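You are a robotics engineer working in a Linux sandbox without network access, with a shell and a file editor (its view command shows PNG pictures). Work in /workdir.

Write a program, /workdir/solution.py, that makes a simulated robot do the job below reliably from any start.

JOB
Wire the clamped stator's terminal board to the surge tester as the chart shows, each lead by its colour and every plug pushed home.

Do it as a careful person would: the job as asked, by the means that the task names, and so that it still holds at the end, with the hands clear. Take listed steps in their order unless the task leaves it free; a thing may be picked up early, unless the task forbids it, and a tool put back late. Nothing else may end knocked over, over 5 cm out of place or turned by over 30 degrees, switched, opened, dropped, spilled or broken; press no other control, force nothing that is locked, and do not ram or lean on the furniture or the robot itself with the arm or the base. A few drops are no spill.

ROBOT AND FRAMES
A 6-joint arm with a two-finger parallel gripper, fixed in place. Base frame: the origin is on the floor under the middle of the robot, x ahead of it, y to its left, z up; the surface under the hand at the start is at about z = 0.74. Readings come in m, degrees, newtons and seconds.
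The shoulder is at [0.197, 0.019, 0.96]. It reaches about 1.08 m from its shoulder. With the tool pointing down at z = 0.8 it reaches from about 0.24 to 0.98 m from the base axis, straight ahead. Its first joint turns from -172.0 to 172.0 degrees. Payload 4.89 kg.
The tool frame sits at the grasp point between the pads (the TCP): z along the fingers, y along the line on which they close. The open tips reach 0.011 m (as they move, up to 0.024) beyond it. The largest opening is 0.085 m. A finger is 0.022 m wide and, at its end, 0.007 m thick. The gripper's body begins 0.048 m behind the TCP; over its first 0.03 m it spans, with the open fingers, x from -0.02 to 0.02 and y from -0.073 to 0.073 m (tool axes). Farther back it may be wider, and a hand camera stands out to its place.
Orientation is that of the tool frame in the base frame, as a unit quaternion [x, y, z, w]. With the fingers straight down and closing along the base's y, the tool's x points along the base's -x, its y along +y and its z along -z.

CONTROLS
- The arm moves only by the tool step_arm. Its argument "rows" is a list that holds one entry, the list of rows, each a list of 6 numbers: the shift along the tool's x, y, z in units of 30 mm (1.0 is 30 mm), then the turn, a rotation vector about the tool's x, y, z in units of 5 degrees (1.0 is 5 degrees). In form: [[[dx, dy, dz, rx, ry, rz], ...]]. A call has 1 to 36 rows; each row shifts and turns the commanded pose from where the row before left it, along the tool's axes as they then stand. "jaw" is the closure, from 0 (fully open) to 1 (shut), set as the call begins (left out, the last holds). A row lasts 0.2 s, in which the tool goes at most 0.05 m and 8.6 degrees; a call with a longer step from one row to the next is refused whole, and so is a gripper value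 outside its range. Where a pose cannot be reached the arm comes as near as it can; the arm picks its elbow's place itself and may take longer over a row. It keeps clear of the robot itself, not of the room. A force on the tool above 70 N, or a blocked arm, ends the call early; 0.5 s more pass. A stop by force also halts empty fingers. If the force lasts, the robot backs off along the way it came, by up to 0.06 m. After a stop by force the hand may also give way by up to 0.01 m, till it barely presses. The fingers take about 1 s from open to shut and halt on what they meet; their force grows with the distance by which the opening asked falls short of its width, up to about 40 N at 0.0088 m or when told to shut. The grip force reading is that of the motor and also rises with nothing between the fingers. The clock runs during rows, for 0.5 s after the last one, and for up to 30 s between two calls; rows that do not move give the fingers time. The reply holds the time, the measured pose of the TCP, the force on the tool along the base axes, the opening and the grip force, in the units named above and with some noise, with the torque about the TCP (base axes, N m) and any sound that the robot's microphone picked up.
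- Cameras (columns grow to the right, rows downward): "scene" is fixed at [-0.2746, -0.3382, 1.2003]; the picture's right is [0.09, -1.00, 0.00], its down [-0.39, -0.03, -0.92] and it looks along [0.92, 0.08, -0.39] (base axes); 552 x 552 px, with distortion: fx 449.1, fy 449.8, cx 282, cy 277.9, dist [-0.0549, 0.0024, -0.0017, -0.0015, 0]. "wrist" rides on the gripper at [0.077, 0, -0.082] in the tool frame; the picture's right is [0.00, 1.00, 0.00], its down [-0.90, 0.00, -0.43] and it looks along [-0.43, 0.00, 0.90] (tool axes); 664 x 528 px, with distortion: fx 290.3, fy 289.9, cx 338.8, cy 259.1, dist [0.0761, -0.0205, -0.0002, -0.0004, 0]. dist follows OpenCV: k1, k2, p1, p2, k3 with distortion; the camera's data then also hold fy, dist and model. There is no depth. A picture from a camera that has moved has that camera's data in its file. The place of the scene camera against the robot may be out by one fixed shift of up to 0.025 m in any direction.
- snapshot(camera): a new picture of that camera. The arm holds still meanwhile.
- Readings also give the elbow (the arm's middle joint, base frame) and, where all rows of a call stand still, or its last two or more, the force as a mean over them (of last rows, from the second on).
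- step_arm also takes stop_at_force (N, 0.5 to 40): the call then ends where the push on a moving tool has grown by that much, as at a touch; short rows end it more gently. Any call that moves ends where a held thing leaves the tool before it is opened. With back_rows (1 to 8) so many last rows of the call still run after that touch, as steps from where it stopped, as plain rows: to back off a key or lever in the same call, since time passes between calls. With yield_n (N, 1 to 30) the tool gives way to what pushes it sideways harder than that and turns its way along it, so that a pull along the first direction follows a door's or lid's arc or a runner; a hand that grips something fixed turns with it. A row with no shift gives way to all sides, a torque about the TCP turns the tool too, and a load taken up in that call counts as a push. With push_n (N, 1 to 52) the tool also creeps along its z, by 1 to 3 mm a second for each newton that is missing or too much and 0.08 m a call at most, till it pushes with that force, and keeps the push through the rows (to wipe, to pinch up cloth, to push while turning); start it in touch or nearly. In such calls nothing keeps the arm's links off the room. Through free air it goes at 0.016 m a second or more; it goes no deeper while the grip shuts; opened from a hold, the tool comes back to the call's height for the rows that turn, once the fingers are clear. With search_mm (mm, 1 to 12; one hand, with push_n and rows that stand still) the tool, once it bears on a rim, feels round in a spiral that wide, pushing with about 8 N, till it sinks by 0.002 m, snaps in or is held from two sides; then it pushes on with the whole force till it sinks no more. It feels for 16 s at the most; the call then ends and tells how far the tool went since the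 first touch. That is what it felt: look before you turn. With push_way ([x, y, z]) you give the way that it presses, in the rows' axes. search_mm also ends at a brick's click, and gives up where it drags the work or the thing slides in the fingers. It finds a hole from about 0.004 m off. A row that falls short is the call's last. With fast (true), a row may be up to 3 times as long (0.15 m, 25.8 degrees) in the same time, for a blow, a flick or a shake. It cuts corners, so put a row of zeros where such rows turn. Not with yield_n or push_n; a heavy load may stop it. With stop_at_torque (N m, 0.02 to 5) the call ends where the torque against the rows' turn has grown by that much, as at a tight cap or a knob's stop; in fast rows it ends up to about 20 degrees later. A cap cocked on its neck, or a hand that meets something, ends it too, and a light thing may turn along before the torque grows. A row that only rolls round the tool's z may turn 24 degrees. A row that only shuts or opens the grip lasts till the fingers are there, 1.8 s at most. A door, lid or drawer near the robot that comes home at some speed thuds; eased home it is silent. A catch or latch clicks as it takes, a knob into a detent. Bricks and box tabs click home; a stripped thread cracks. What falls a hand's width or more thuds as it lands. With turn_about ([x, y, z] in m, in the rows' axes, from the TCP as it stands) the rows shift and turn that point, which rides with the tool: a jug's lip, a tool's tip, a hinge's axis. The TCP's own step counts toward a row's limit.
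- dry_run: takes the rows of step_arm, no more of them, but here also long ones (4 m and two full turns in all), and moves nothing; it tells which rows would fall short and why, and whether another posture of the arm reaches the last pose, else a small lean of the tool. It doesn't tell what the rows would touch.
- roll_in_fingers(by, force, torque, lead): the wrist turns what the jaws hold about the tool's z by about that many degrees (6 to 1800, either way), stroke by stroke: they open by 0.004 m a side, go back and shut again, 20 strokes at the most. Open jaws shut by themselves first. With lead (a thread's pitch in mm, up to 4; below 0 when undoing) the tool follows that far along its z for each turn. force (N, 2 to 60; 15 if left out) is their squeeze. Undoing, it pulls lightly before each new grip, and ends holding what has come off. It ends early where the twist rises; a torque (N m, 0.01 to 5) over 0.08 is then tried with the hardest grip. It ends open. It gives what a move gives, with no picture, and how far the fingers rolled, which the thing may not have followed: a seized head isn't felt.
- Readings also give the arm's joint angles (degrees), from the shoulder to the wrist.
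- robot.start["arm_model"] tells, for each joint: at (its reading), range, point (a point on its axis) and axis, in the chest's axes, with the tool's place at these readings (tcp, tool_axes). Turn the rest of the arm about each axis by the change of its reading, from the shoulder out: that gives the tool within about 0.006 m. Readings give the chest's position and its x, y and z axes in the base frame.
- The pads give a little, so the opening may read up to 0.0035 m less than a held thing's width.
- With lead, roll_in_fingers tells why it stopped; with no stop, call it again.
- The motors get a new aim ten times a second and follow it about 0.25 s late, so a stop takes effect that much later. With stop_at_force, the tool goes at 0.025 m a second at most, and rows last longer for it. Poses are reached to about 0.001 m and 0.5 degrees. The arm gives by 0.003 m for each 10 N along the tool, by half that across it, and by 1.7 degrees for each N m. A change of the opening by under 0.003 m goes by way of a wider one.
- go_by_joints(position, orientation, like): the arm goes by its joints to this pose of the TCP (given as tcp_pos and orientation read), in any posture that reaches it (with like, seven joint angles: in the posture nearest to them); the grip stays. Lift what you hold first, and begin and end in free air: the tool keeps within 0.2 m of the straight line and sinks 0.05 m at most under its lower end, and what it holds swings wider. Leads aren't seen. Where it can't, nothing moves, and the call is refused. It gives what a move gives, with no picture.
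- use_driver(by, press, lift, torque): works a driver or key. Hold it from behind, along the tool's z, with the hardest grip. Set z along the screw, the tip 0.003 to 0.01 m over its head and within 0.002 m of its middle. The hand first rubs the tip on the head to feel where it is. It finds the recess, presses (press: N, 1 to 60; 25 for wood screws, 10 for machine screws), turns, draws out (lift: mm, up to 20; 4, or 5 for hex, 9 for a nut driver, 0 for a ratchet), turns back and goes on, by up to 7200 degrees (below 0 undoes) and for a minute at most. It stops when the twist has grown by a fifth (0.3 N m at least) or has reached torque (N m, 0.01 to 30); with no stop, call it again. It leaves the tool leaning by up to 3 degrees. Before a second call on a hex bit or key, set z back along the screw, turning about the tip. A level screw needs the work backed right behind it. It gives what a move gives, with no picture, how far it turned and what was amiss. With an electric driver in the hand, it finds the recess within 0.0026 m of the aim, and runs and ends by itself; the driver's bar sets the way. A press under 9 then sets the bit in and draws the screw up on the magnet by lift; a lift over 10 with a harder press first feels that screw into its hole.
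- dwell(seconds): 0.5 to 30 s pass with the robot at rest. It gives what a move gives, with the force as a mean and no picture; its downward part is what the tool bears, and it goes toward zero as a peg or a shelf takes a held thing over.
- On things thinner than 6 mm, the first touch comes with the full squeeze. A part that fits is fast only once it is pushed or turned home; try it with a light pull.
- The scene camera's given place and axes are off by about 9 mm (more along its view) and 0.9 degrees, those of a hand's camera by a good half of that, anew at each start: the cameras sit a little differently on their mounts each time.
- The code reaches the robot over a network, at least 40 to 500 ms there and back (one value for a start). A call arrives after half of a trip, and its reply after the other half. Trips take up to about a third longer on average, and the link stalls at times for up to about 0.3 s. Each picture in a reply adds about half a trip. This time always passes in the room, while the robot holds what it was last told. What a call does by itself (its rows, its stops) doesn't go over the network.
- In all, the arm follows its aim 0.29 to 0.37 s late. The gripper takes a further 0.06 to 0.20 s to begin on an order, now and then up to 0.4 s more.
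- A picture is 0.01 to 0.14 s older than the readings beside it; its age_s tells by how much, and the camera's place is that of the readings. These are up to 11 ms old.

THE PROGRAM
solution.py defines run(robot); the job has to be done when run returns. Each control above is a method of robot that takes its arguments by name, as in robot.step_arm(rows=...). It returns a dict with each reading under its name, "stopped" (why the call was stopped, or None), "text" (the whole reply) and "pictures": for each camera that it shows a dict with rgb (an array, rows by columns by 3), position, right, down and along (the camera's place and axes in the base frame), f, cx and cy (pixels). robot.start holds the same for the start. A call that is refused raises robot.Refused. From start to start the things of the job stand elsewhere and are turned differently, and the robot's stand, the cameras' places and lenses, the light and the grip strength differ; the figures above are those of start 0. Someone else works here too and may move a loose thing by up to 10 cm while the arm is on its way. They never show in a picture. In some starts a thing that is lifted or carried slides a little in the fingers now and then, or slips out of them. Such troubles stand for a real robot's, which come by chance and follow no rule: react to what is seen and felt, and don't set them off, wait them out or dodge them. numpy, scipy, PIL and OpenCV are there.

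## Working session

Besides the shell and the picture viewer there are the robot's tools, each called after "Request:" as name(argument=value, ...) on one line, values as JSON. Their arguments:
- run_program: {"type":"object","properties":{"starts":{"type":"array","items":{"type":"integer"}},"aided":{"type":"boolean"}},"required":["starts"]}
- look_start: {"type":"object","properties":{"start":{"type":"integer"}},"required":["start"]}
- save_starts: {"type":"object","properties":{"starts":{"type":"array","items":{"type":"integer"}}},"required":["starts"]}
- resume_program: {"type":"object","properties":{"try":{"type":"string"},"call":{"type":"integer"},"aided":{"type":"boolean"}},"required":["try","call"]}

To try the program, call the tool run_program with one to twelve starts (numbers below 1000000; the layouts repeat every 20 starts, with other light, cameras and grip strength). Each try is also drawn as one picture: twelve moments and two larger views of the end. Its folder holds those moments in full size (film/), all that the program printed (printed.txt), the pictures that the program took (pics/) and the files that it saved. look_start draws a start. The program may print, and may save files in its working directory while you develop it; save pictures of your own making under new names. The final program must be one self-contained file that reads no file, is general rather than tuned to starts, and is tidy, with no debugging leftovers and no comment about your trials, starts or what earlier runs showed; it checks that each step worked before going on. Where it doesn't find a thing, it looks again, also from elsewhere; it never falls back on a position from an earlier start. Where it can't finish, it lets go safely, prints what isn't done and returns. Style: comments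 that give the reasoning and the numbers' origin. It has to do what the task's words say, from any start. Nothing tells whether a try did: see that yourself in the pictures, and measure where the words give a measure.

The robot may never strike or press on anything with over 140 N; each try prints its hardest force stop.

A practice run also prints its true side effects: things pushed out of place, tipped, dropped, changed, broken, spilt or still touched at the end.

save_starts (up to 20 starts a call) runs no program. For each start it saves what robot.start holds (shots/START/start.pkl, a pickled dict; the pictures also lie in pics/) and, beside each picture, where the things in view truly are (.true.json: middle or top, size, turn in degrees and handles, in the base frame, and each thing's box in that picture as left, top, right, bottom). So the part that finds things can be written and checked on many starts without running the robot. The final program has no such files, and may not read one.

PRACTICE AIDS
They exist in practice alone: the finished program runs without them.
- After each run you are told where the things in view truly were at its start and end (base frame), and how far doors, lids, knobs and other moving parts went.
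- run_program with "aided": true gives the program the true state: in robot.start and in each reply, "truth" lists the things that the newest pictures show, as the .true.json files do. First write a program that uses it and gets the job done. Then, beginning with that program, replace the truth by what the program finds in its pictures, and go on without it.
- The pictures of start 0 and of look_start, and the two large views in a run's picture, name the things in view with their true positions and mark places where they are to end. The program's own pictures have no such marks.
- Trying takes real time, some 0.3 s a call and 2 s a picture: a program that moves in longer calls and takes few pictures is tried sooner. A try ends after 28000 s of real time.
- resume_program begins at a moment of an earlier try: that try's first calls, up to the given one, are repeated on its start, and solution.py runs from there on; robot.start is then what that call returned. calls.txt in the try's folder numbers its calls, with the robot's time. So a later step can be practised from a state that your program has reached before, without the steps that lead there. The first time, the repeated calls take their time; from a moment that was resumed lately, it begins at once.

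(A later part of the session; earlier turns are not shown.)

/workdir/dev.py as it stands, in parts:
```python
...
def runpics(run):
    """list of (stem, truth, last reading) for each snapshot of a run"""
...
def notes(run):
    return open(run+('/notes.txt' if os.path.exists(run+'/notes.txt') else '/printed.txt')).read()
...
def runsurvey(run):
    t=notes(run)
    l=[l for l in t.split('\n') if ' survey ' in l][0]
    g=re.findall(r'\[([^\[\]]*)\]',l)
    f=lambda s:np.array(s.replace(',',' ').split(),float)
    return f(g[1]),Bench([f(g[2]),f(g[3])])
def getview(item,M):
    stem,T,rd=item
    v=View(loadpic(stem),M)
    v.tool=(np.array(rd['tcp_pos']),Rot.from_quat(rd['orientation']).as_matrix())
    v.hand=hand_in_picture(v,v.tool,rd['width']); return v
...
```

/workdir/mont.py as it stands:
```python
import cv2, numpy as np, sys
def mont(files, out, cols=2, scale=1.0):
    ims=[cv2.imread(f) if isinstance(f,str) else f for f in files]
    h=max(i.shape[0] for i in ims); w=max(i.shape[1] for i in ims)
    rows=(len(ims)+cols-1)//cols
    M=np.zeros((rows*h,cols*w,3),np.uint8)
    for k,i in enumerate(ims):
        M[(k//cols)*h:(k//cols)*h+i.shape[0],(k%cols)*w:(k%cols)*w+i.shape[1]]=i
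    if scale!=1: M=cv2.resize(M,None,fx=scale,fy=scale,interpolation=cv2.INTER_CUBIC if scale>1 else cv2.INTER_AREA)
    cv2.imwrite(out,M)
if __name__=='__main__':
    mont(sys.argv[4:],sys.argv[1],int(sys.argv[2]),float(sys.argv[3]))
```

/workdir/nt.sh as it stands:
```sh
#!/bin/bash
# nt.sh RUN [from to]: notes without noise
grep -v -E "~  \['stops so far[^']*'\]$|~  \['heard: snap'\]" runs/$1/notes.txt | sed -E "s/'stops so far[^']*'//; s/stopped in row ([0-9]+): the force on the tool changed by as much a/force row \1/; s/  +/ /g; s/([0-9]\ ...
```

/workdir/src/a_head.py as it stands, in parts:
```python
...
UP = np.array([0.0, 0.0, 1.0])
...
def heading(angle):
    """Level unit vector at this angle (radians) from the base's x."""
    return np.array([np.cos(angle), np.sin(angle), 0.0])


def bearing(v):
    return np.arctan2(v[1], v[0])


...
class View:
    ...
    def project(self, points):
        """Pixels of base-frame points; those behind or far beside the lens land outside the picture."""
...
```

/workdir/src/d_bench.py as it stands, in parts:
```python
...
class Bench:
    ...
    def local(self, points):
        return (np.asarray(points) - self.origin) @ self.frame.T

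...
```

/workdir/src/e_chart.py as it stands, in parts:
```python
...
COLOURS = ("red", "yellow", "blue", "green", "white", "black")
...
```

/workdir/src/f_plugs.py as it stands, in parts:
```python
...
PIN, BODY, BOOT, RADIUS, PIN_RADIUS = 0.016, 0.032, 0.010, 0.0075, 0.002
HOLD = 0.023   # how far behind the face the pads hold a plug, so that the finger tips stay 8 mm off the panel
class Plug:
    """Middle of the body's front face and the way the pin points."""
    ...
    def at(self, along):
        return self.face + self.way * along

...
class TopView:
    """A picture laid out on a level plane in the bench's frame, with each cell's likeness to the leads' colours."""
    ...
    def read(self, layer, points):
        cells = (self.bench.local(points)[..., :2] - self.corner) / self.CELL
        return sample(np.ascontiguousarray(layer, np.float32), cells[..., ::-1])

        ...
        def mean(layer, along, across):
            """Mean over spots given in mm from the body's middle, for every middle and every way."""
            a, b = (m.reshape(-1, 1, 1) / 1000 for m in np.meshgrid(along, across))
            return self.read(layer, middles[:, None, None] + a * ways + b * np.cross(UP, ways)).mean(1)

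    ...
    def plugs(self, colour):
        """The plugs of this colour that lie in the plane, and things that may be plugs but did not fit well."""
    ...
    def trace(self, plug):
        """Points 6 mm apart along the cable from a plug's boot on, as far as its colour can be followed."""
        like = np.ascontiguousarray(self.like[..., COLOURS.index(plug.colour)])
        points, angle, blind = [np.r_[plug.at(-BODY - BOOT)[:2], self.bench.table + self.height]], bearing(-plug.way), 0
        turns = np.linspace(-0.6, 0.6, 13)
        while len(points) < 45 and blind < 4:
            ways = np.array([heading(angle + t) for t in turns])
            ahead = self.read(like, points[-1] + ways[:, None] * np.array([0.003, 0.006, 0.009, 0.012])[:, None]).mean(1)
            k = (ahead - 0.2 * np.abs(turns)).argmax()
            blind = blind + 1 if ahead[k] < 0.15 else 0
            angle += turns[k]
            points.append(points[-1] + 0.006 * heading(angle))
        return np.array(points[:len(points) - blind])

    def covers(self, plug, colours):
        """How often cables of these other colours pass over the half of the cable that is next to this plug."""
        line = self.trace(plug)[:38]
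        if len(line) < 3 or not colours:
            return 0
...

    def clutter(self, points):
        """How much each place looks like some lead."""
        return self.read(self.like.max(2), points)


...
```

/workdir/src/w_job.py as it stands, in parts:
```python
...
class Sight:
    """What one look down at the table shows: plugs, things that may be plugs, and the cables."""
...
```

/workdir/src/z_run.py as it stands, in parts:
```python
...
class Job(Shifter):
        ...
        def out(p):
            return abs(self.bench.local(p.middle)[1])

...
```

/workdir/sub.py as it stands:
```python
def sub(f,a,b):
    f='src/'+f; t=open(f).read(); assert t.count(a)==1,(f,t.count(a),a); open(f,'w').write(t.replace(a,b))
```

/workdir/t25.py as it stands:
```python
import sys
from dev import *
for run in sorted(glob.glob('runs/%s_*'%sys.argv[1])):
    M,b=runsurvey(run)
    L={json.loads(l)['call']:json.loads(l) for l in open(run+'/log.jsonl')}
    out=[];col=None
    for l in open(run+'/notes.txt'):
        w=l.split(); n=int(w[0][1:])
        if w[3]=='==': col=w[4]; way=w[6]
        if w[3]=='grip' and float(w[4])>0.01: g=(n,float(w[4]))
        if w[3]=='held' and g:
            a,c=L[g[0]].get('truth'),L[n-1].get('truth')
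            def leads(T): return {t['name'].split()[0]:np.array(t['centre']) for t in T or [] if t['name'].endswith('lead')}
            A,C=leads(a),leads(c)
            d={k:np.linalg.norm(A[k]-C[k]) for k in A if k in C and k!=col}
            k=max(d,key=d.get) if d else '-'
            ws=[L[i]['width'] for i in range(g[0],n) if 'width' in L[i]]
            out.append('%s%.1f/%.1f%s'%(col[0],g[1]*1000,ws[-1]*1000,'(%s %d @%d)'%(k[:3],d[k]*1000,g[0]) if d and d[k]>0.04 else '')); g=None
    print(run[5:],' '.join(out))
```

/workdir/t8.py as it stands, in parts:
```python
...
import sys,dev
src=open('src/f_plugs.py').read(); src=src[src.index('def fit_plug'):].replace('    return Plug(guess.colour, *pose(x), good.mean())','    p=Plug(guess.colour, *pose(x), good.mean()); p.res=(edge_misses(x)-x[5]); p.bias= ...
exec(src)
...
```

View /workdir/v/a.png

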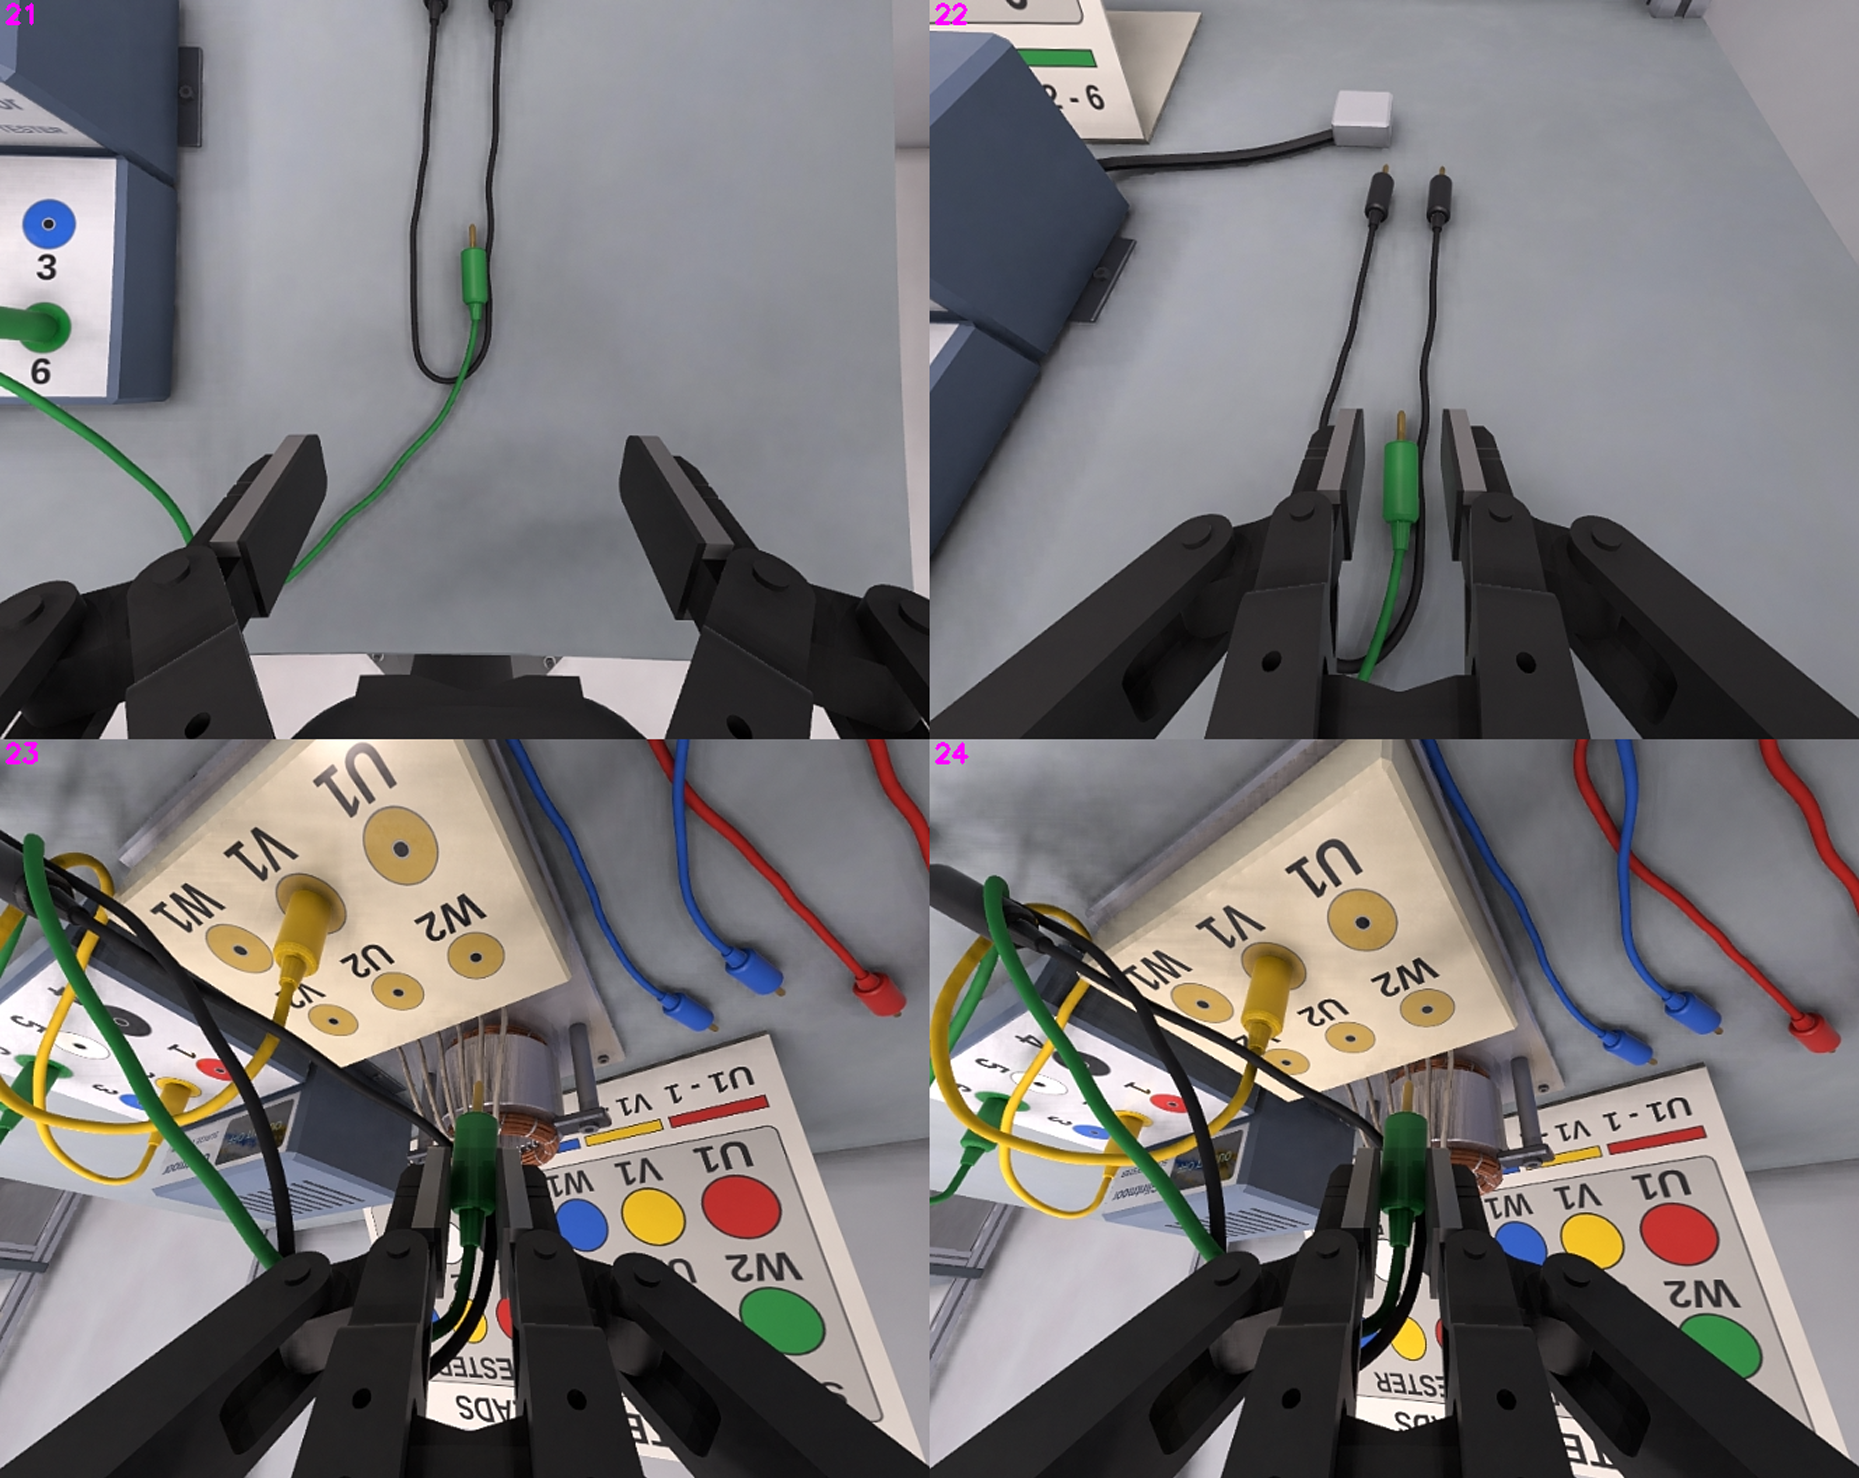

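```bash
cd /workdir; sed -i 's/    M,b=runsurvey(run)/    if " survey " not in notes(run): continue\n    M,b=runsurvey(run)/' t25.py; python3 t25.py 015 | tail -5; for r in 0 1 15; do echo; ./nt.sh 015_start$r | grep -E "==|seen|trouble|hooked|heard|move|draw" | head -42 | cut -c1-130; done
```

```text
015_start17 y14.9/14.9 y14.6/14.6 g14.8/14.8 g14.7/14.7 b15.2/15.2 b15.0/15.0 b14.7/14.7 b14.7/14.7 r14.8/14.8 r14.5/14.5 w14.6/14.6 w14.9/14.9
015_start18 y15.0/15.0 y14.8/14.8 g14.8/14.8 g14.7/14.7 b14.7/14.7 b14.8/14.8 b14.8/14.8 b14.7/14.7 r14.7/14.7(whi 80 @283) r14.6/14.6(whi 231 @304) b14.7/14.7 b14.8/14.8 w15.2/15.2 w14.8/14.8(red 40 @516)
015_start3 y14.9/14.9 y14.8/14.8 g14.9/14.9 g14.7/14.7 b14.8/14.8 b14.8/14.8 b14.8/14.8 b15.1/15.1 r15.3/15.3 r14.8/14.8 w14.9/14.9 w15.0/15.0
015_start6 y14.7/14.7 y15.1/15.1 g14.8/14.8 g15.0/15.0 b14.9/14.9 b15.1/15.1 r14.7/14.7 r15.0/15.0 b14.8/14.8 b15.0/15.0 w14.5/14.5 w14.6/14.6
015_start8 y14.8/14.8 y14.8/14.8 g14.8/14.8 g14.8/14.8(bla 444 @83) b14.6/14.6 b14.9/14.9 r14.8/14.8 r14.6/14.6 w14.6/14.6 w14.9/14.9

[17 p8 t52.1] seen yel 1.00 2.3, yel 0.91 5.1, gre 1.00 3.6, gre 0.94 6.5, bla 1.00 3.2, bla 1.00 5.6, []
[19 p9 t63.7] == yellow 7 connect 2 0
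[19 p9 t63.7] == yellow 7 move_plug 2 0
[19 p9 t63.7] move [ 0.135 -0.229 0.007] [ 0.03 -0.27 0.007] 3.036 -0.016 1 3.141 0.523
[32 p11 t110.3] seen yel 1.00 5.6, yel 1.00 2.8, gre 1.00 3.6, gre 0.91 6.7, bla 1.00 6.2, bla 1.00 5.6, []
[34 p12 t120.9] == yellow 7 connect 2 1
[34 p12 t120.9] == yellow 7 move_plug 2 1
[34 p12 t120.9] move [ 0.046 -0.244 0.007] [ 0.09 -0.24 0.007] 24.127 0.016 1 0 0.261
[46 p14 t154.1] seen yel 0.97 3.9, yel 1.00 5.7, gre 1.00 3.6, gre 0.94 6.5, bla 1.00 12.2, bla 1.00 5.6, []
[46 p14 t154.1] == green 11 connect 2 0
[69 p18 t220.0] seen yel 1.00 6.2, yel 1.00 8.7, gre 1.00 3.7, bla 1.00 15.2, bla 1.00 5.6, []
[69 p18 t220.0] == green 0 connect 1 0
[74 p19 t241.4] trouble the fingers closed to 6.5 mm, not on what they were meant for alone
[78 p20 t247.5] seen yel 1.00 5.6, yel 1.00 9.2, gre 1.00 4.4, bla 1.00 8.6, bla 1.00 3.2, []
[78 p20 t247.5] == black 9 connect 2 0
[97 p24 t322.6] seen yel 1.00 6.1, yel 1.00 8.5, gre 1.00 7.1, bla 0.97 7.0, []
[99 p25 t335.2] == yellow 7 connect 2 2
[118 p29 t405.8] seen yel 1.00 5.8, gre 0.97 3.8, bla 1.00 0.5, []
[118 p29 t405.8] == black 1 connect 1 0
[160 p37 t530.5] seen yel 1.00 -0.2, ['gre']
[162 p38 t538.1] == yellow 4 connect 1 0
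[162 p38 t538.1] == yellow 4 move_plug 1 0
[162 p38 t538.1] move [ 0.040 -0.230 0.007] [ 0.03 -0.27 0.007] 7.251 -0.016 -1 0 0.523
[208 p52 t697.4] == green green haul 0 1
[214 p52 t719.1] ~ ['heard: pop']
[223 p54 t794.6] seen red 1.00 5.3, red 1.00 2.9, blu 1.00 2.2, blu 1.00 4.5, whi 1.00 4.3, whi 1.00 3.9, ['gre']
[223 p54 t794.6] == blue 5 connect 2 0
[243 p58 t850.0] seen red 1.00 2.9, red 1.00 3.3, blu 1.00 -0.1, gre 0.91 2.9, whi 1.00 4.3, whi 1.00 3.9, []
[245 p59 t855.1] == blue 8 connect 1 0
[245 p59 t855.1] == blue 8 move_plug 1 0
[245 p59 t855.1] move [0.061 0.240 0.007] [0.06 0.27 0.007] -14.827 -0.016 -1 0 0.523
[271 p64 t951.7] seen red 1.00 3.3, red 1.00 2.9, gre 0.94 2.9, whi 1.00 4.3, whi 1.00 3.9, []
[273 p65 t957.0] == green 0 connect 1 2
[281 p66 t987.1] trouble there is no way from here to the socket
[286 p67 t1006.2] seen red 1.00 3.3, red 1.00 2.9, whi 1.00 4.3, whi 1.00 3.9, ['gre']
[286 p67 t1006.2] == red 3 connect 2 0
[308 p71 t1074.6] seen red 1.00 0.9, gre 1.00 3.0, whi 1.00 4.3, whi 1.00 3.9, []
[308 p71 t1074.6] == red 6 connect 1 0
[331 p75 t1156.2] seen gre 0.94 3.3, whi 1.00 4.3, whi 1.00 3.9, []
[333 p76 t1161.5] == green 11 move_plug 2 3
[333 p76 t1161.5] move [-0.138 0.007 0.007] [-0.12 0.06 0.007] -1.548 -0.016 -1 0 0.261
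[336 p77 t1176.9] trouble the plug is not where it was seen

[17 p8 t50.6] seen yel 1.00 2.3, yel 1.00 4.7, gre 1.00 3.5, gre 1.00 6.2, bla 1.00 7.8, bla 1.00 7.4, []
[17 p8 t50.6] == yellow 7 connect 2 0
[36 p12 t104.0] seen yel 1.00 0.3, gre 1.00 3.5, gre 1.00 6.2, bla 1.00 7.8, bla 1.00 7.4, []
[36 p12 t104.0] == yellow 4 connect 1 0
[57 p16 t181.5] seen gre 1.00 3.5, gre 1.00 6.2, bla 1.00 7.8, bla 1.00 7.4, []
[57 p16 t181.5] == green 11 connect 2 0
[78 p20 t236.9] seen gre 1.00 3.6, bla 1.00 4.7, bla 1.00 4.3, []
[78 p20 t236.9] == green 0 connect 1 0
[97 p24 t289.6] seen bla 0.97 2.0, ['bla', 'bla']
[99 p25 t297.1] == black 9 connect 1 0
[99 p25 t297.1] == black 9 move_plug 1 0
[99 p25 t297.1] move [-0.069 -0.187 0.007] [-0.12 -0.21 0.007] 25.803 0.016 -1 0 0.261
[113 p27 t339.4] seen bla 1.00 5.0, bla 1.00 2.4, []
[115 p28 t346.3] == black 9 connect 2 1
[115 p28 t346.3] == black 9 connect 2 1
[115 p28 t346.3] == black 9 move_plug 2 1
[115 p28 t346.3] move [-0.090 -0.199 0.007] [-0.09 -0.27 0.007] 8.747 0.016 -1 0 0.261
[128 p30 t383.8] seen bla 1.00 2.8, ['bla', 'bla']
[130 p31 t391.2] == black 9 connect 2 2
[130 p31 t391.2] == black 9 connect 2 2
[153 p35 t471.5] seen bla 1.00 -0.4, []
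[156 p36 t486.2] == black 1 connect 1 0
[156 p36 t486.2] == black 1 move_plug 1 0
[156 p36 t486.2] move [-0.055 -0.213 0.007] [-0.06 -0.27 0.007] 23.252 -0.016 1 0 0.261
[174 p40 t579.9] trouble the plug has slid in the fingers
[181 p41 t599.1] seen bla 1.00 0.3, []
[184 p42 t614.3] == black 1 connect 1 1
[184 p42 t614.3] == black 1 move_plug 1 1
[184 p42 t614.3] move [-0.053 -0.245 0.007] [-0.09 -0.24 0.007] 71.977 -0.016 1 0 0.261
[198 p44 t661.5] seen bla 0.97 1.3, []
[201 p45 t675.9] == black 1 connect 1 2
[233 p49 t792.4] seen red 1.00 3.0, red 1.00 3.4, blu 1.00 4.8, blu 1.00 2.4, whi 1.00 3.7, whi 0.94 4.4, []
[235 p50 t802.2] == blue 5 connect 2 0
[255 p54 t877.2] seen red 1.00 3.3, red 1.00 3.0, blu 1.00 0.1, whi 1.00 4.1, whi 1.00 3.7, []
[255 p54 t877.2] == blue 8 connect 1 0
[279 p58 t969.2] seen red 1.00 3.3, red 1.00 3.0, whi 0.97 4.2, whi 0.97 3.9, []
[279 p58 t969.2] == red 3 connect 2 0
[285 p59 t987.7] trouble the plug slipped out of the fingers
[289 p60 t993.3] seen red 1.00 3.7, red 1.00 3.8, whi 1.00 3.7, whi 0.94 4.4, []
[291 p61 t1001.6] == white 2 connect 2 0
[291 p61 t1001.6] == white 2 connect 2 0
[291 p61 t1001.6] == white 2 move_plug 2 0

[17 p8 t51.5] seen yel 1.00 2.3, yel 1.00 4.6, gre 1.00 3.2, gre 1.00 3.5, bla 1.00 4.6, bla 1.00 4.2, []
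[19 p9 t61.7] == yellow 7 connect 2 0
[19 p9 t61.7] == yellow 7 move_plug 2 0
[19 p9 t61.7] move [ 0.035 -0.232 0.007] [ 0.09 -0.27 0.007] 24.874 -0.016 -1 0 0.261
[44 p14 t129.3] seen yel 1.00 0.3, gre 1.00 3.2, gre 1.00 3.5, bla 1.00 4.6, bla 1.00 4.2, []
[44 p14 t129.3] == yellow 4 connect 1 0
[64 p18 t204.8] seen gre 1.00 3.2, bla 1.00 4.6, bla 1.00 4.2, []
[64 p18 t204.8] == green 11 connect 1 0
[84 p22 t272.9] seen gre 1.00 -2.4, bla 1.00 4.6, bla 1.00 4.2, []
[86 p23 t282.8] == green 0 connect 1 0
[94 p24 t327.8] trouble the hand was stopped on its way: force row 14s was asked; the commanded pose now lies on the row's line, a
[112 p31 t413.1] seen gre 0.94 -1.6, ['bla']
[114 p32 t420.5] == green 0 connect 1 1
[117 p33 t437.6] trouble the plug is not where it was seen
[133 p40 t514.4] seen gre 0.91 -0.1, bla 0.94 4.5, []
[135 p41 t523.9] == green 0 move_plug 1 2
[135 p41 t523.9] move [-0.085 -0.018 0.007] [-0.12 0.03 0.007] 1.409 -0.016 -1 0 0.261
[149 p43 t572.9] trouble the hand was stopped on its way: force row 9s was asked; the commanded pose now lies on the row's line, a
[157 p45 t599.5] seen gre 0.94 -0.9, ['bla']
[159 p46 t606.3] == green 0 connect 1 3
[167 p47 t643.2] trouble the hand was stopped on its way: force row 13s was asked; the commanded pose now lies on the row's line, 
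[173 p48 t663.5] seen gre 0.97 -0.1, ['bla']
[175 p49 t670.2] == green 0 move_plug 1 4
[175 p49 t670.2] move [-0.102 0.012 0.007] [-0.12 -0.06 0.007] 2.756 -0.016 -1 0 0.261
[192 p52 t724.6] seen gre 0.91 0.4, bla 0.88 5.2, bla 0.94 4.5, []
[194 p53 t733.3] == green 0 connect 1 5
[214 p57 t808.0] seen bla 1.00 4.6, bla 1.00 4.2, []
[214 p57 t808.0] == black 9 connect 2 0
[233 p61 t862.2] seen bla 1.00 1.3, []
[233 p61 t862.2] == black 1 connect 1 0
[257 p65 t948.1] seen red 1.00 3.4, red 1.00 3.0, blu 1.00 2.0, blu 1.00 4.4, whi 1.00 3.9, whi 0.97 3.7, []
[259 p66 t956.1] == blue 5 connect 2 0
[259 p66 t956.1] == blue 5 move_plug 2 0
[259 p66 t956.1] == blue 5 connect 2 0
[279 p70 t1031.0] seen red 1.00 3.0, red 0.94 3.7, blu 1.00 -0.5, whi 1.00 3.5, whi 0.97 4.1, []
[281 p71 t1037.9] == blue 8 connect 1 0
[281 p71 t1037.9] == blue 8 move_plug 1 0
[281 p71 t1037.9] == blue 8 draw_cable 1 0
[281 p71 t1037.9] draw 42 [-0.098 0.155 0.002 ] [-0.066 -0.199 0. ] [-0.108 0.095 0.002 ] -1 0 0.261
[288 p72 t1060.4] trouble the fingers closed to 0.4 mm, not on what they were meant for alone
[293 p73 t1074.8] seen red 1.00 3.0, red 0.94 3.7, blu 1.00 -0.1, whi 1.00 3.5, whi 0.97 4.1, []
[295 p74 t1081.3] == blue 8 connect 1 1
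```

```bash
cd /workdir; cat > pm2.py <<'E'
import sys
from dev import *
# pm2.py cols scale RUN:pic,pic ... 
ims=[]
for a in sys.argv[3:]:
    run,ks=a.split(':'); P=runpics('runs/'+run)
    for k in ks.split(','):
        im=cv2.imread(P[int(k)-1][0]+'.png'); cv2.putText(im,run[-7:]+' '+k,(3,16),0,0.6,(255,0,255),2); ims.append(im)
mont(ims,'v/a.png',int(sys.argv[1]),float(sys.argv[2]))
E
python3 pm2.py 4 0.72 015_start1:16,20,21,24 015_start15:14,15,18,22 015_start0:8,11,14,18 015_start0:20,24,29,37
```

```text
(no output)
```

View /workdir/v/a.png

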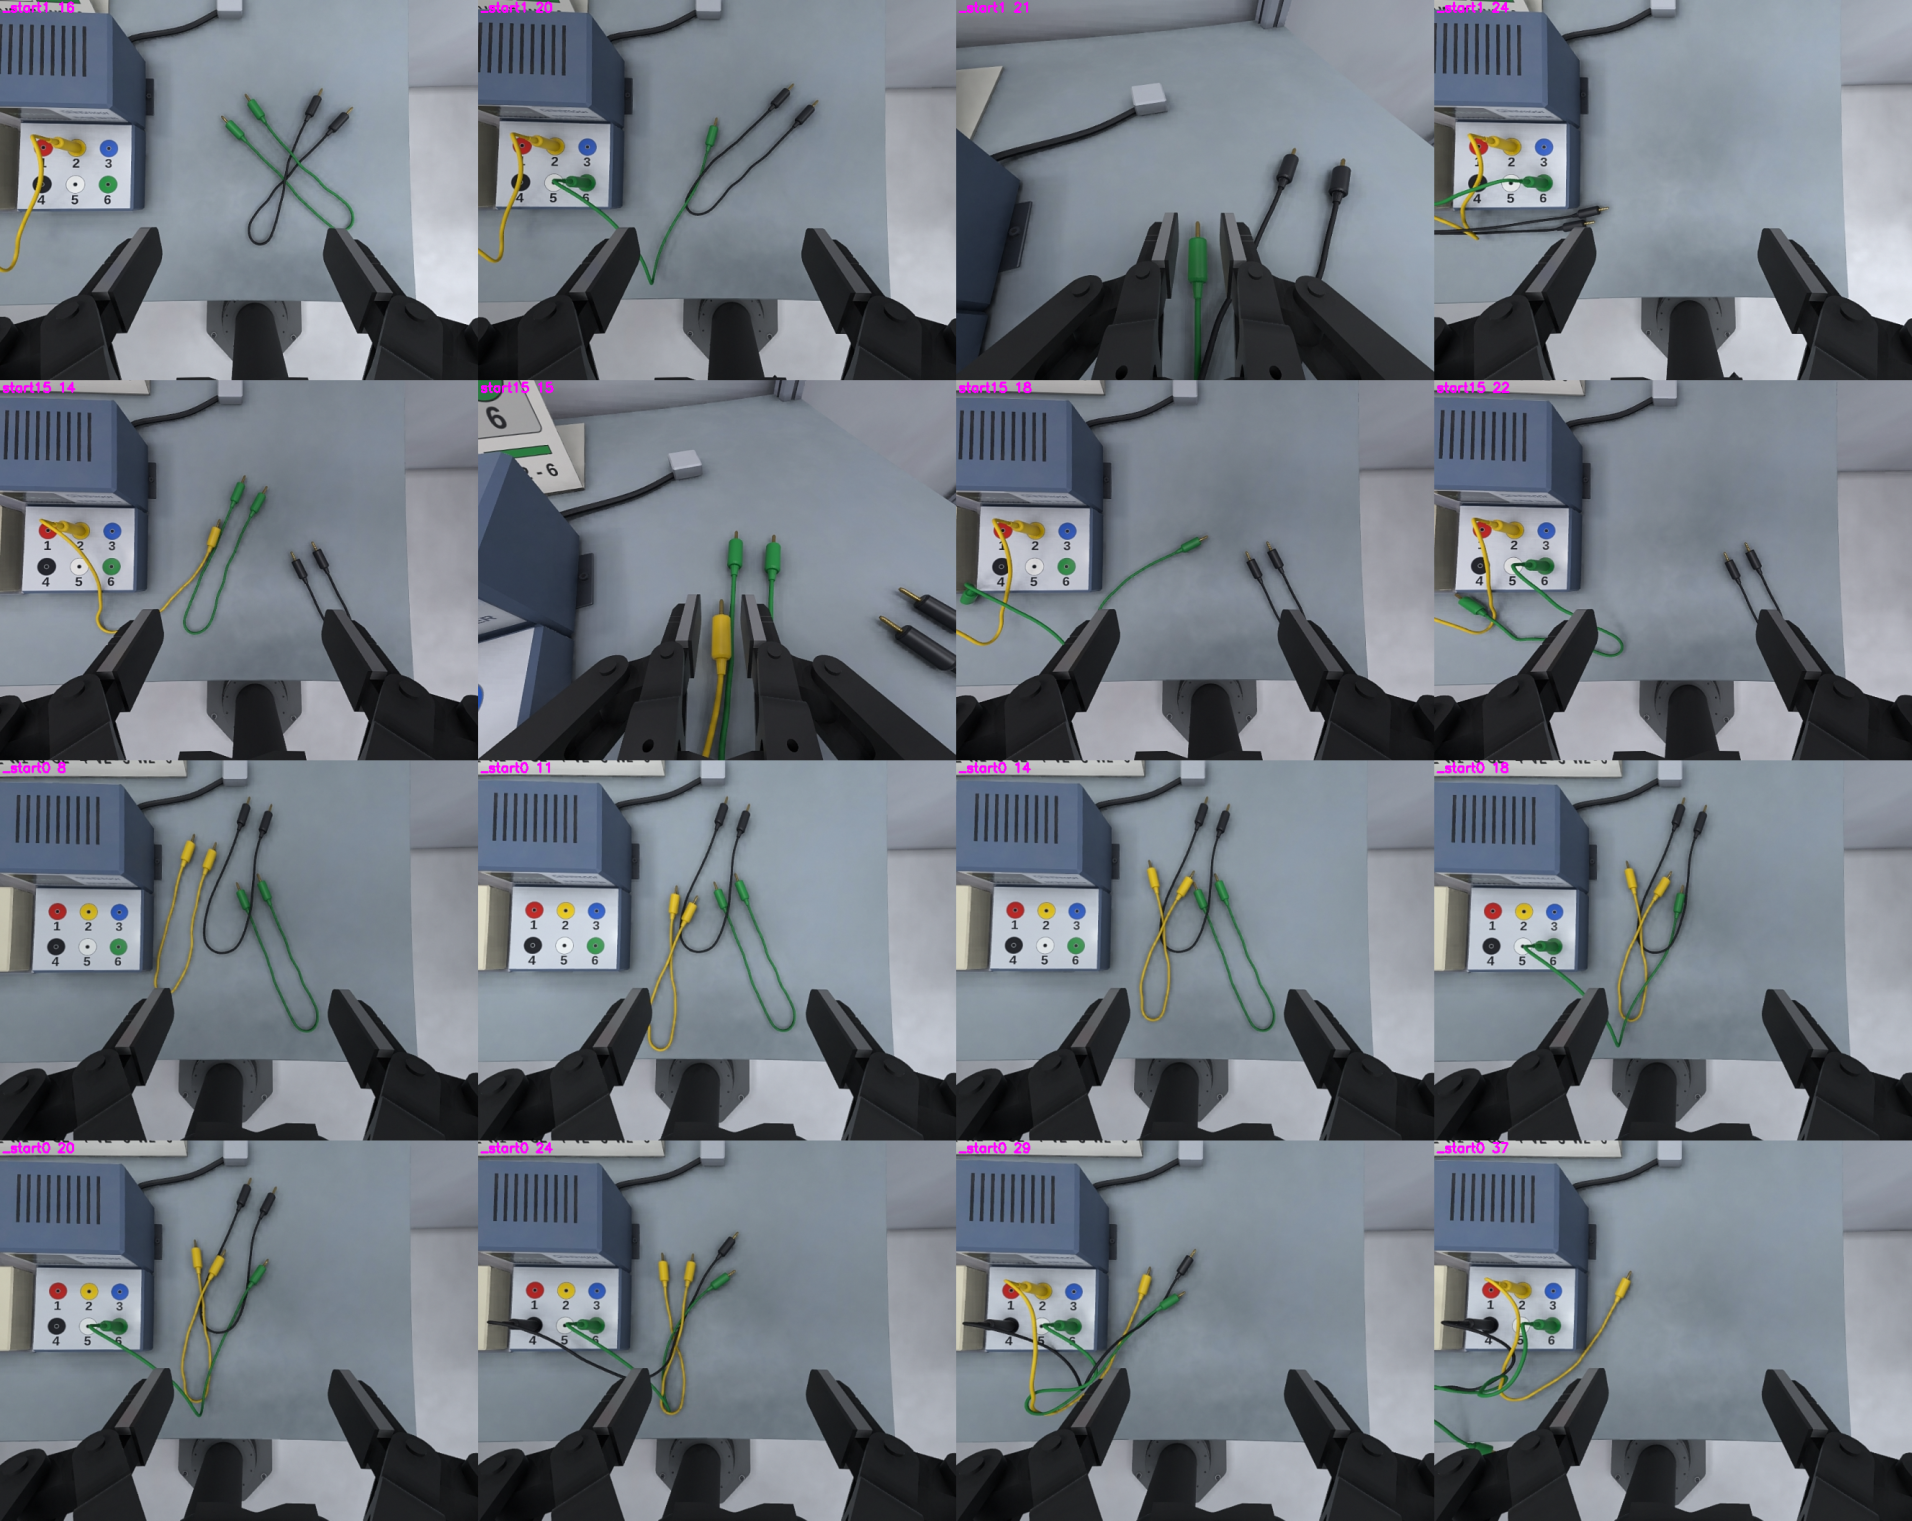

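```bash
cd /workdir; cat > t30.py <<'E'
from dev import *
import sys
# t30.py cols RUN:pic,... : traces and covers
ims=[]
for a in sys.argv[2:]:
    run,ks=a.split(':'); run='runs/'+run; P=runpics(run); M,b=runsurvey(run)
    for k in ks.split(','):
        v=getview(P[int(k)-1],M); sd=np.sign(b.local(v.pos)[1]); mid=b.at(0.05,0.33*sd)
        S=Sight(v,b,mid,{c:2 for c in COLOURS}); im=cv2.resize(v.rgb[:,:,::-1],None,fx=2,fy=2,interpolation=cv2.INTER_CUBIC); pts=[]
        for p in S.plugs:
            line=S.cables.trace(p); uv=v.project(line)*2+0.5; pts.append(uv); pts.append(v.project(p.at(0.02))[None]*2)
            for q in uv[::3]: cv2.circle(im,tuple(q.round().astype(int)),1,(255,0,255),-1)
            cv2.putText(im,str(S.cables.covers(p,[c for c in COLOURS if c!=p.colour])),tuple((v.project(p.at(0.02))*2).astype(int)),0,0.6,(255,0,255),2)
        c=np.vstack(pts); c=((c.min(0)+c.max(0))/2).astype(int); x0=np.clip(c[0]-230,0,1328-460); y0=np.clip(c[1]-300,0,1056-600)
        im=im[y0:y0+600,x0:x0+460].copy(); cv2.putText(im,run[9:]+' '+k,(3,16),0,0.6,(255,0,255),2); ims.append(im)
mont(ims,'v/a.png',int(sys.argv[1]),1)
E
python3 t30.py 4 015_start14:8,56,67,70 015_start1:16,20 015_start0:14,18 015_start18:8 013_start16:9,13,26
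```

```text
(no output)
```

View /workdir/v/a.png

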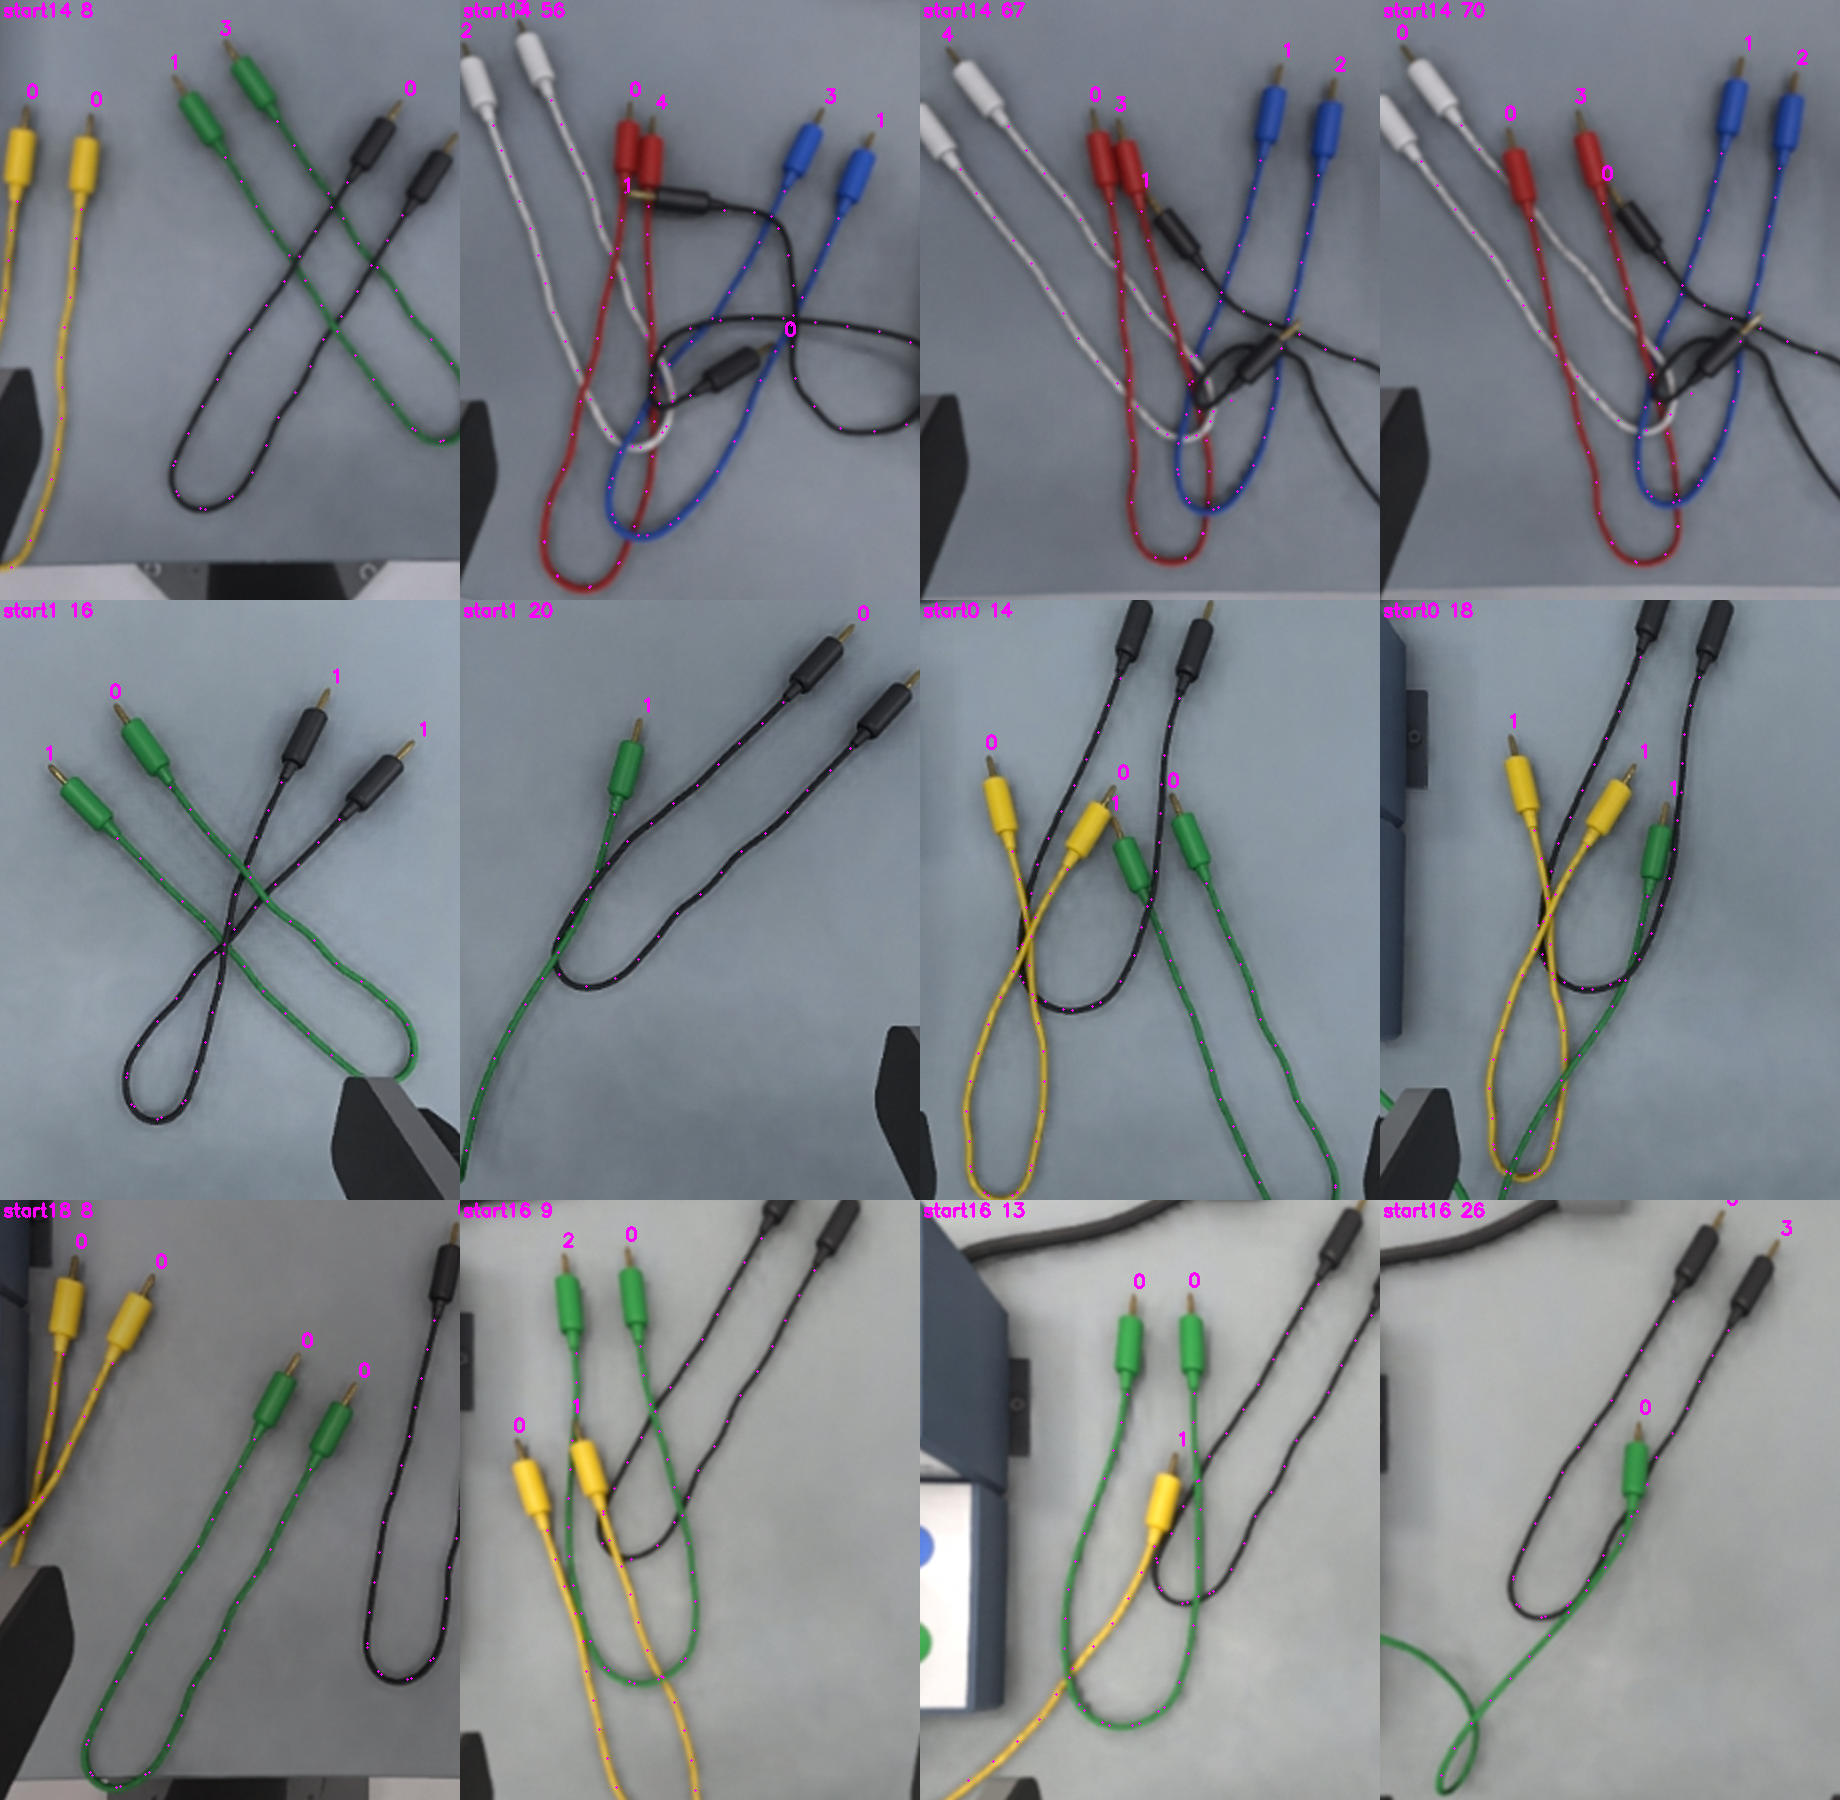

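```bash
cd /workdir; rm -rf src_old4; cp -r src src_old4; python3 - <<'E'
from sub import sub
sub('f_plugs.py','''        like = np.ascontiguousarray(self.like[..., COLOURS.index(plug.colour)])
        points, angle, blind = [np.r_[plug.at(-BODY - BOOT)[:2], self.bench.table + self.height]], bearing(-plug.way), 0
        turns = np.linspace(-0.6, 0.6, 13)
        while len(points) < 45 and blind < 4:
            ways = np.array([heading(angle + t) for t in turns])
            ahead = self.read(like, points[-1] + ways[:, None] * np.array([0.003, 0.006, 0.009, 0.012])[:, None]).mean(1)
            k = (ahead - 0.2 * np.abs(turns)).argmax()
            blind = blind + 1 if ahead[k] < 0.15 else 0
            angle += turns[k]
            points.append(points[-1] + 0.006 * heading(angle))
        return np.array(points[:len(points) - blind])
''','''        like = np.ascontiguousarray(self.like[..., COLOURS.index(plug.colour)])
        points, angle = [np.r_[plug.at(-BODY - BOOT)[:2], self.bench.table + self.height]], bearing(-plug.way)
        turns, blind, known = np.linspace(-0.6, 0.6, 13), 0, 1
        while len(points) < 45 and blind < 4:
            ways = np.array([heading(angle + t) for t in turns])
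            ahead = self.read(like, points[-1] + ways[:, None] * np.array([0.003, 0.006, 0.009, 0.012])[:, None]).mean(1)
            k = (ahead - 0.2 * np.abs(turns)).argmax()
            angle += turns[k]
            points.append(points[-1] + 0.006 * heading(angle))
            # Under another lead the cable may be out of sight for longer.
            if ahead[k] > 0.15:
                blind, known = 0, len(points)
            else:
                blind += 0.3 if self.read(self.like, points[-1]).max() > 0.6 else 1
        return np.array(points[:known])
''')
sub('f_plugs.py','''    def clutter(self, points):''','''    def flanks(self, plug):
        """How much it looks as if another lead's cable ran so close along the plug that the pads would pinch it too.

        There it hides under the plug's curve, so it is looked for on straight lines both ahead of and behind the body."""
        offset, slope, along = np.meshgrid(np.linspace(-0.012, 0.012, 17), np.linspace(-0.6, 0.6, 17),
                                           np.r_[0.025:0.042:0.004, -0.033:-0.012:0.005], indexing="ij")
        points = plug.at(-HOLD) + along[..., None] * plug.way + (offset + slope * along)[..., None] * np.cross(UP, plug.way)
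        like = self.read(self.like, points)
        return np.delete(np.minimum(like[:, :, :5].mean(2), like[:, :, 5:].mean(2)), COLOURS.index(plug.colour), -1).max()

    def clutter(self, points):''')
E
cat > t31.py <<'E'
from dev import *
import sys,pickle
from multiprocessing import Pool
def one(run):
    if ' survey ' not in notes(run): return []
    M,b=runsurvey(run); P=runpics(run); out=[]
    L={json.loads(l)['call']:json.loads(l) for l in open(run+'/log.jsonl')}
    col=None;cur=None
    for l in notes(run).split('\n'):
        w=l.split()
        if len(w)<5: continue
        n=int(w[0][1:]); k=int(w[1][1:])
        if w[3]=='==': col=w[4]; cur=None
        if w[3]=='plan':
            f=np.array(re.findall(r'\[([^\[\]]*)\]',l)[1].split(),float); face=b.at(*f); v=getview(P[k-1],M)
            T=TopView(v,b,RADIUS,face,0.08); ps=[p for p in T.plugs(col)[0] if np.linalg.norm(p.face-face)<0.005]
            if ps:
                C=TopView(v,b,0.002,face,0.1); cur=dict(run=run[5:],k=k,col=col,s=C.flanks(ps[0]),plug=(ps[0].face,ps[0].way),drag=0,near=0); out.append(cur)
        if w[3]=='near' and cur:
            v=getview(P[k-1],M); cur['near']=TopView(v,b,0.002,cur['plug'][0],0.1).flanks(Plug(col,*cur['plug'])); cur['k2']=k
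        if w[3]=='grip': g=n
        if w[3]=='held' and cur and not cur['drag']:
            def leads(T): return {t['name'].split()[0]:np.array(t['centre']) for t in T or [] if t['name'].endswith('lead')}
            A,C=leads(L[g].get('truth')),leads(L[n-1].get('truth'))
            cur['drag']=max([np.linalg.norm(A[k]-C[k]) for k in A if k in C and k!=col],default=0)+1e-6
    return out
R=sum(Pool(4).map(one,sorted(glob.glob('runs/01[235]_*'))),[]); pickle.dump(R,open('fl.pkl','wb'))
print(len(R),np.percentile([r['s'] for r in R],[50,80,90,95]))
for r in sorted(R,key=lambda r:-max(r['s'],r['near']))[:36]: print(r['run'],r['k'],r['col'],'%.2f %.2f'%(r['s'],r['near']),int(r['drag']*1000))
print([(r['run'],r['k'],round(r['s'],2),int(r['drag']*1000)) for r in R if r['drag']>0.06])
E
nproc; time python3 t31.py
```

```text
2
362 [0.0632 0.1773 0.2415 0.3667]
015_start15 23 green 1.00 0.38 0
015_start8 45 blue 0.97 0.97 1
015_start15 14 yellow 0.95 0.97 145
015_start8 21 green 0.97 0.78 444
015_start0 18 green 0.90 0.91 0
013_start13 56 blue 0.85 0.73 0
013_start18 78 red 0.54 0.84 46
015_start0 14 green 0.02 0.83 1
012_start0 21 yellow 0.78 0.62 171
015_start18 23 yellow 0.05 0.77 0
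013_start16 136 black 0.68 0.00 0
012_start4 34 blue 0.65 0.59 248
015_start8 12 yellow 0.05 0.65 0
012_start17 12 green 0.04 0.64 1
015_start14 17 yellow 0.64 0.18 0
013_start16 26 green 0.63 0.21 294
013_start4 54 white 0.03 0.62 1
015_start15 53 green 0.18 0.60 7
015_start15 46 green 0.40 0.57 0
013_start14 35 yellow 0.29 0.56 4
015_start11 24 green 0.13 0.56 0
013_start19 75 white 0.19 0.51 1
013_start16 17 yellow 0.51 0.32 1
013_start7 56 white 0.03 0.51 0
013_start17 56 green 0.04 0.50 8
015_start15 98 white 0.23 0.50 2
013_start14 114 white 0.49 0.00 0
015_start11 16 yellow 0.16 0.49 1
012_start4 14 blue 0.21 0.49 1
013_start13 74 white 0.09 0.48 2
012_start4 223 white 0.14 0.48 0
015_start11 54 white 0.08 0.47 0
015_start18 101 white 0.47 0.25 15
013_start5 69 white 0.19 0.47 1
013_start10 59 white 0.12 0.47 0
013_start2 51 white 0.10 0.46 3
[('012_start0', 21, np.float32(0.78), 171), ('012_start0', 27, np.float32(0.18), 84), ('012_start1', 32, np.float32(0.18), 321), ('012_start12', 15, np.float32(0.25), 169), ('012_start4', 34, np.float32(0.65), 248), ('013_start14', 26, np.float32(0.0), 131), ('013_start14', 75, np.float32(0.14), 247), ('013_start16', 26, np.float32(0.63), 294), ('013_start2', 12, np.float32(0.07), 132), ('015_start0', 25, np.float32(0.07), 69), ('015_start0', 29, np.float32(0.03), 113), ('015_start0', 54, np.float32(0.04), 149), ('015_start1', 20, np.float32(0.2), 322), ('015_start14', 70, np.float32(0.01), 218), ('015_start15', 14, np.float32(0.95), 145), ('015_start18', 59, np.float32(0.01), 80), ('015_start18', 63, np.float32(0.09), 231), ('015_start8', 21, np.float32(0.97), 444)]
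real	2m21.192s
user	4m29.605s
sys	0m3.160s
```

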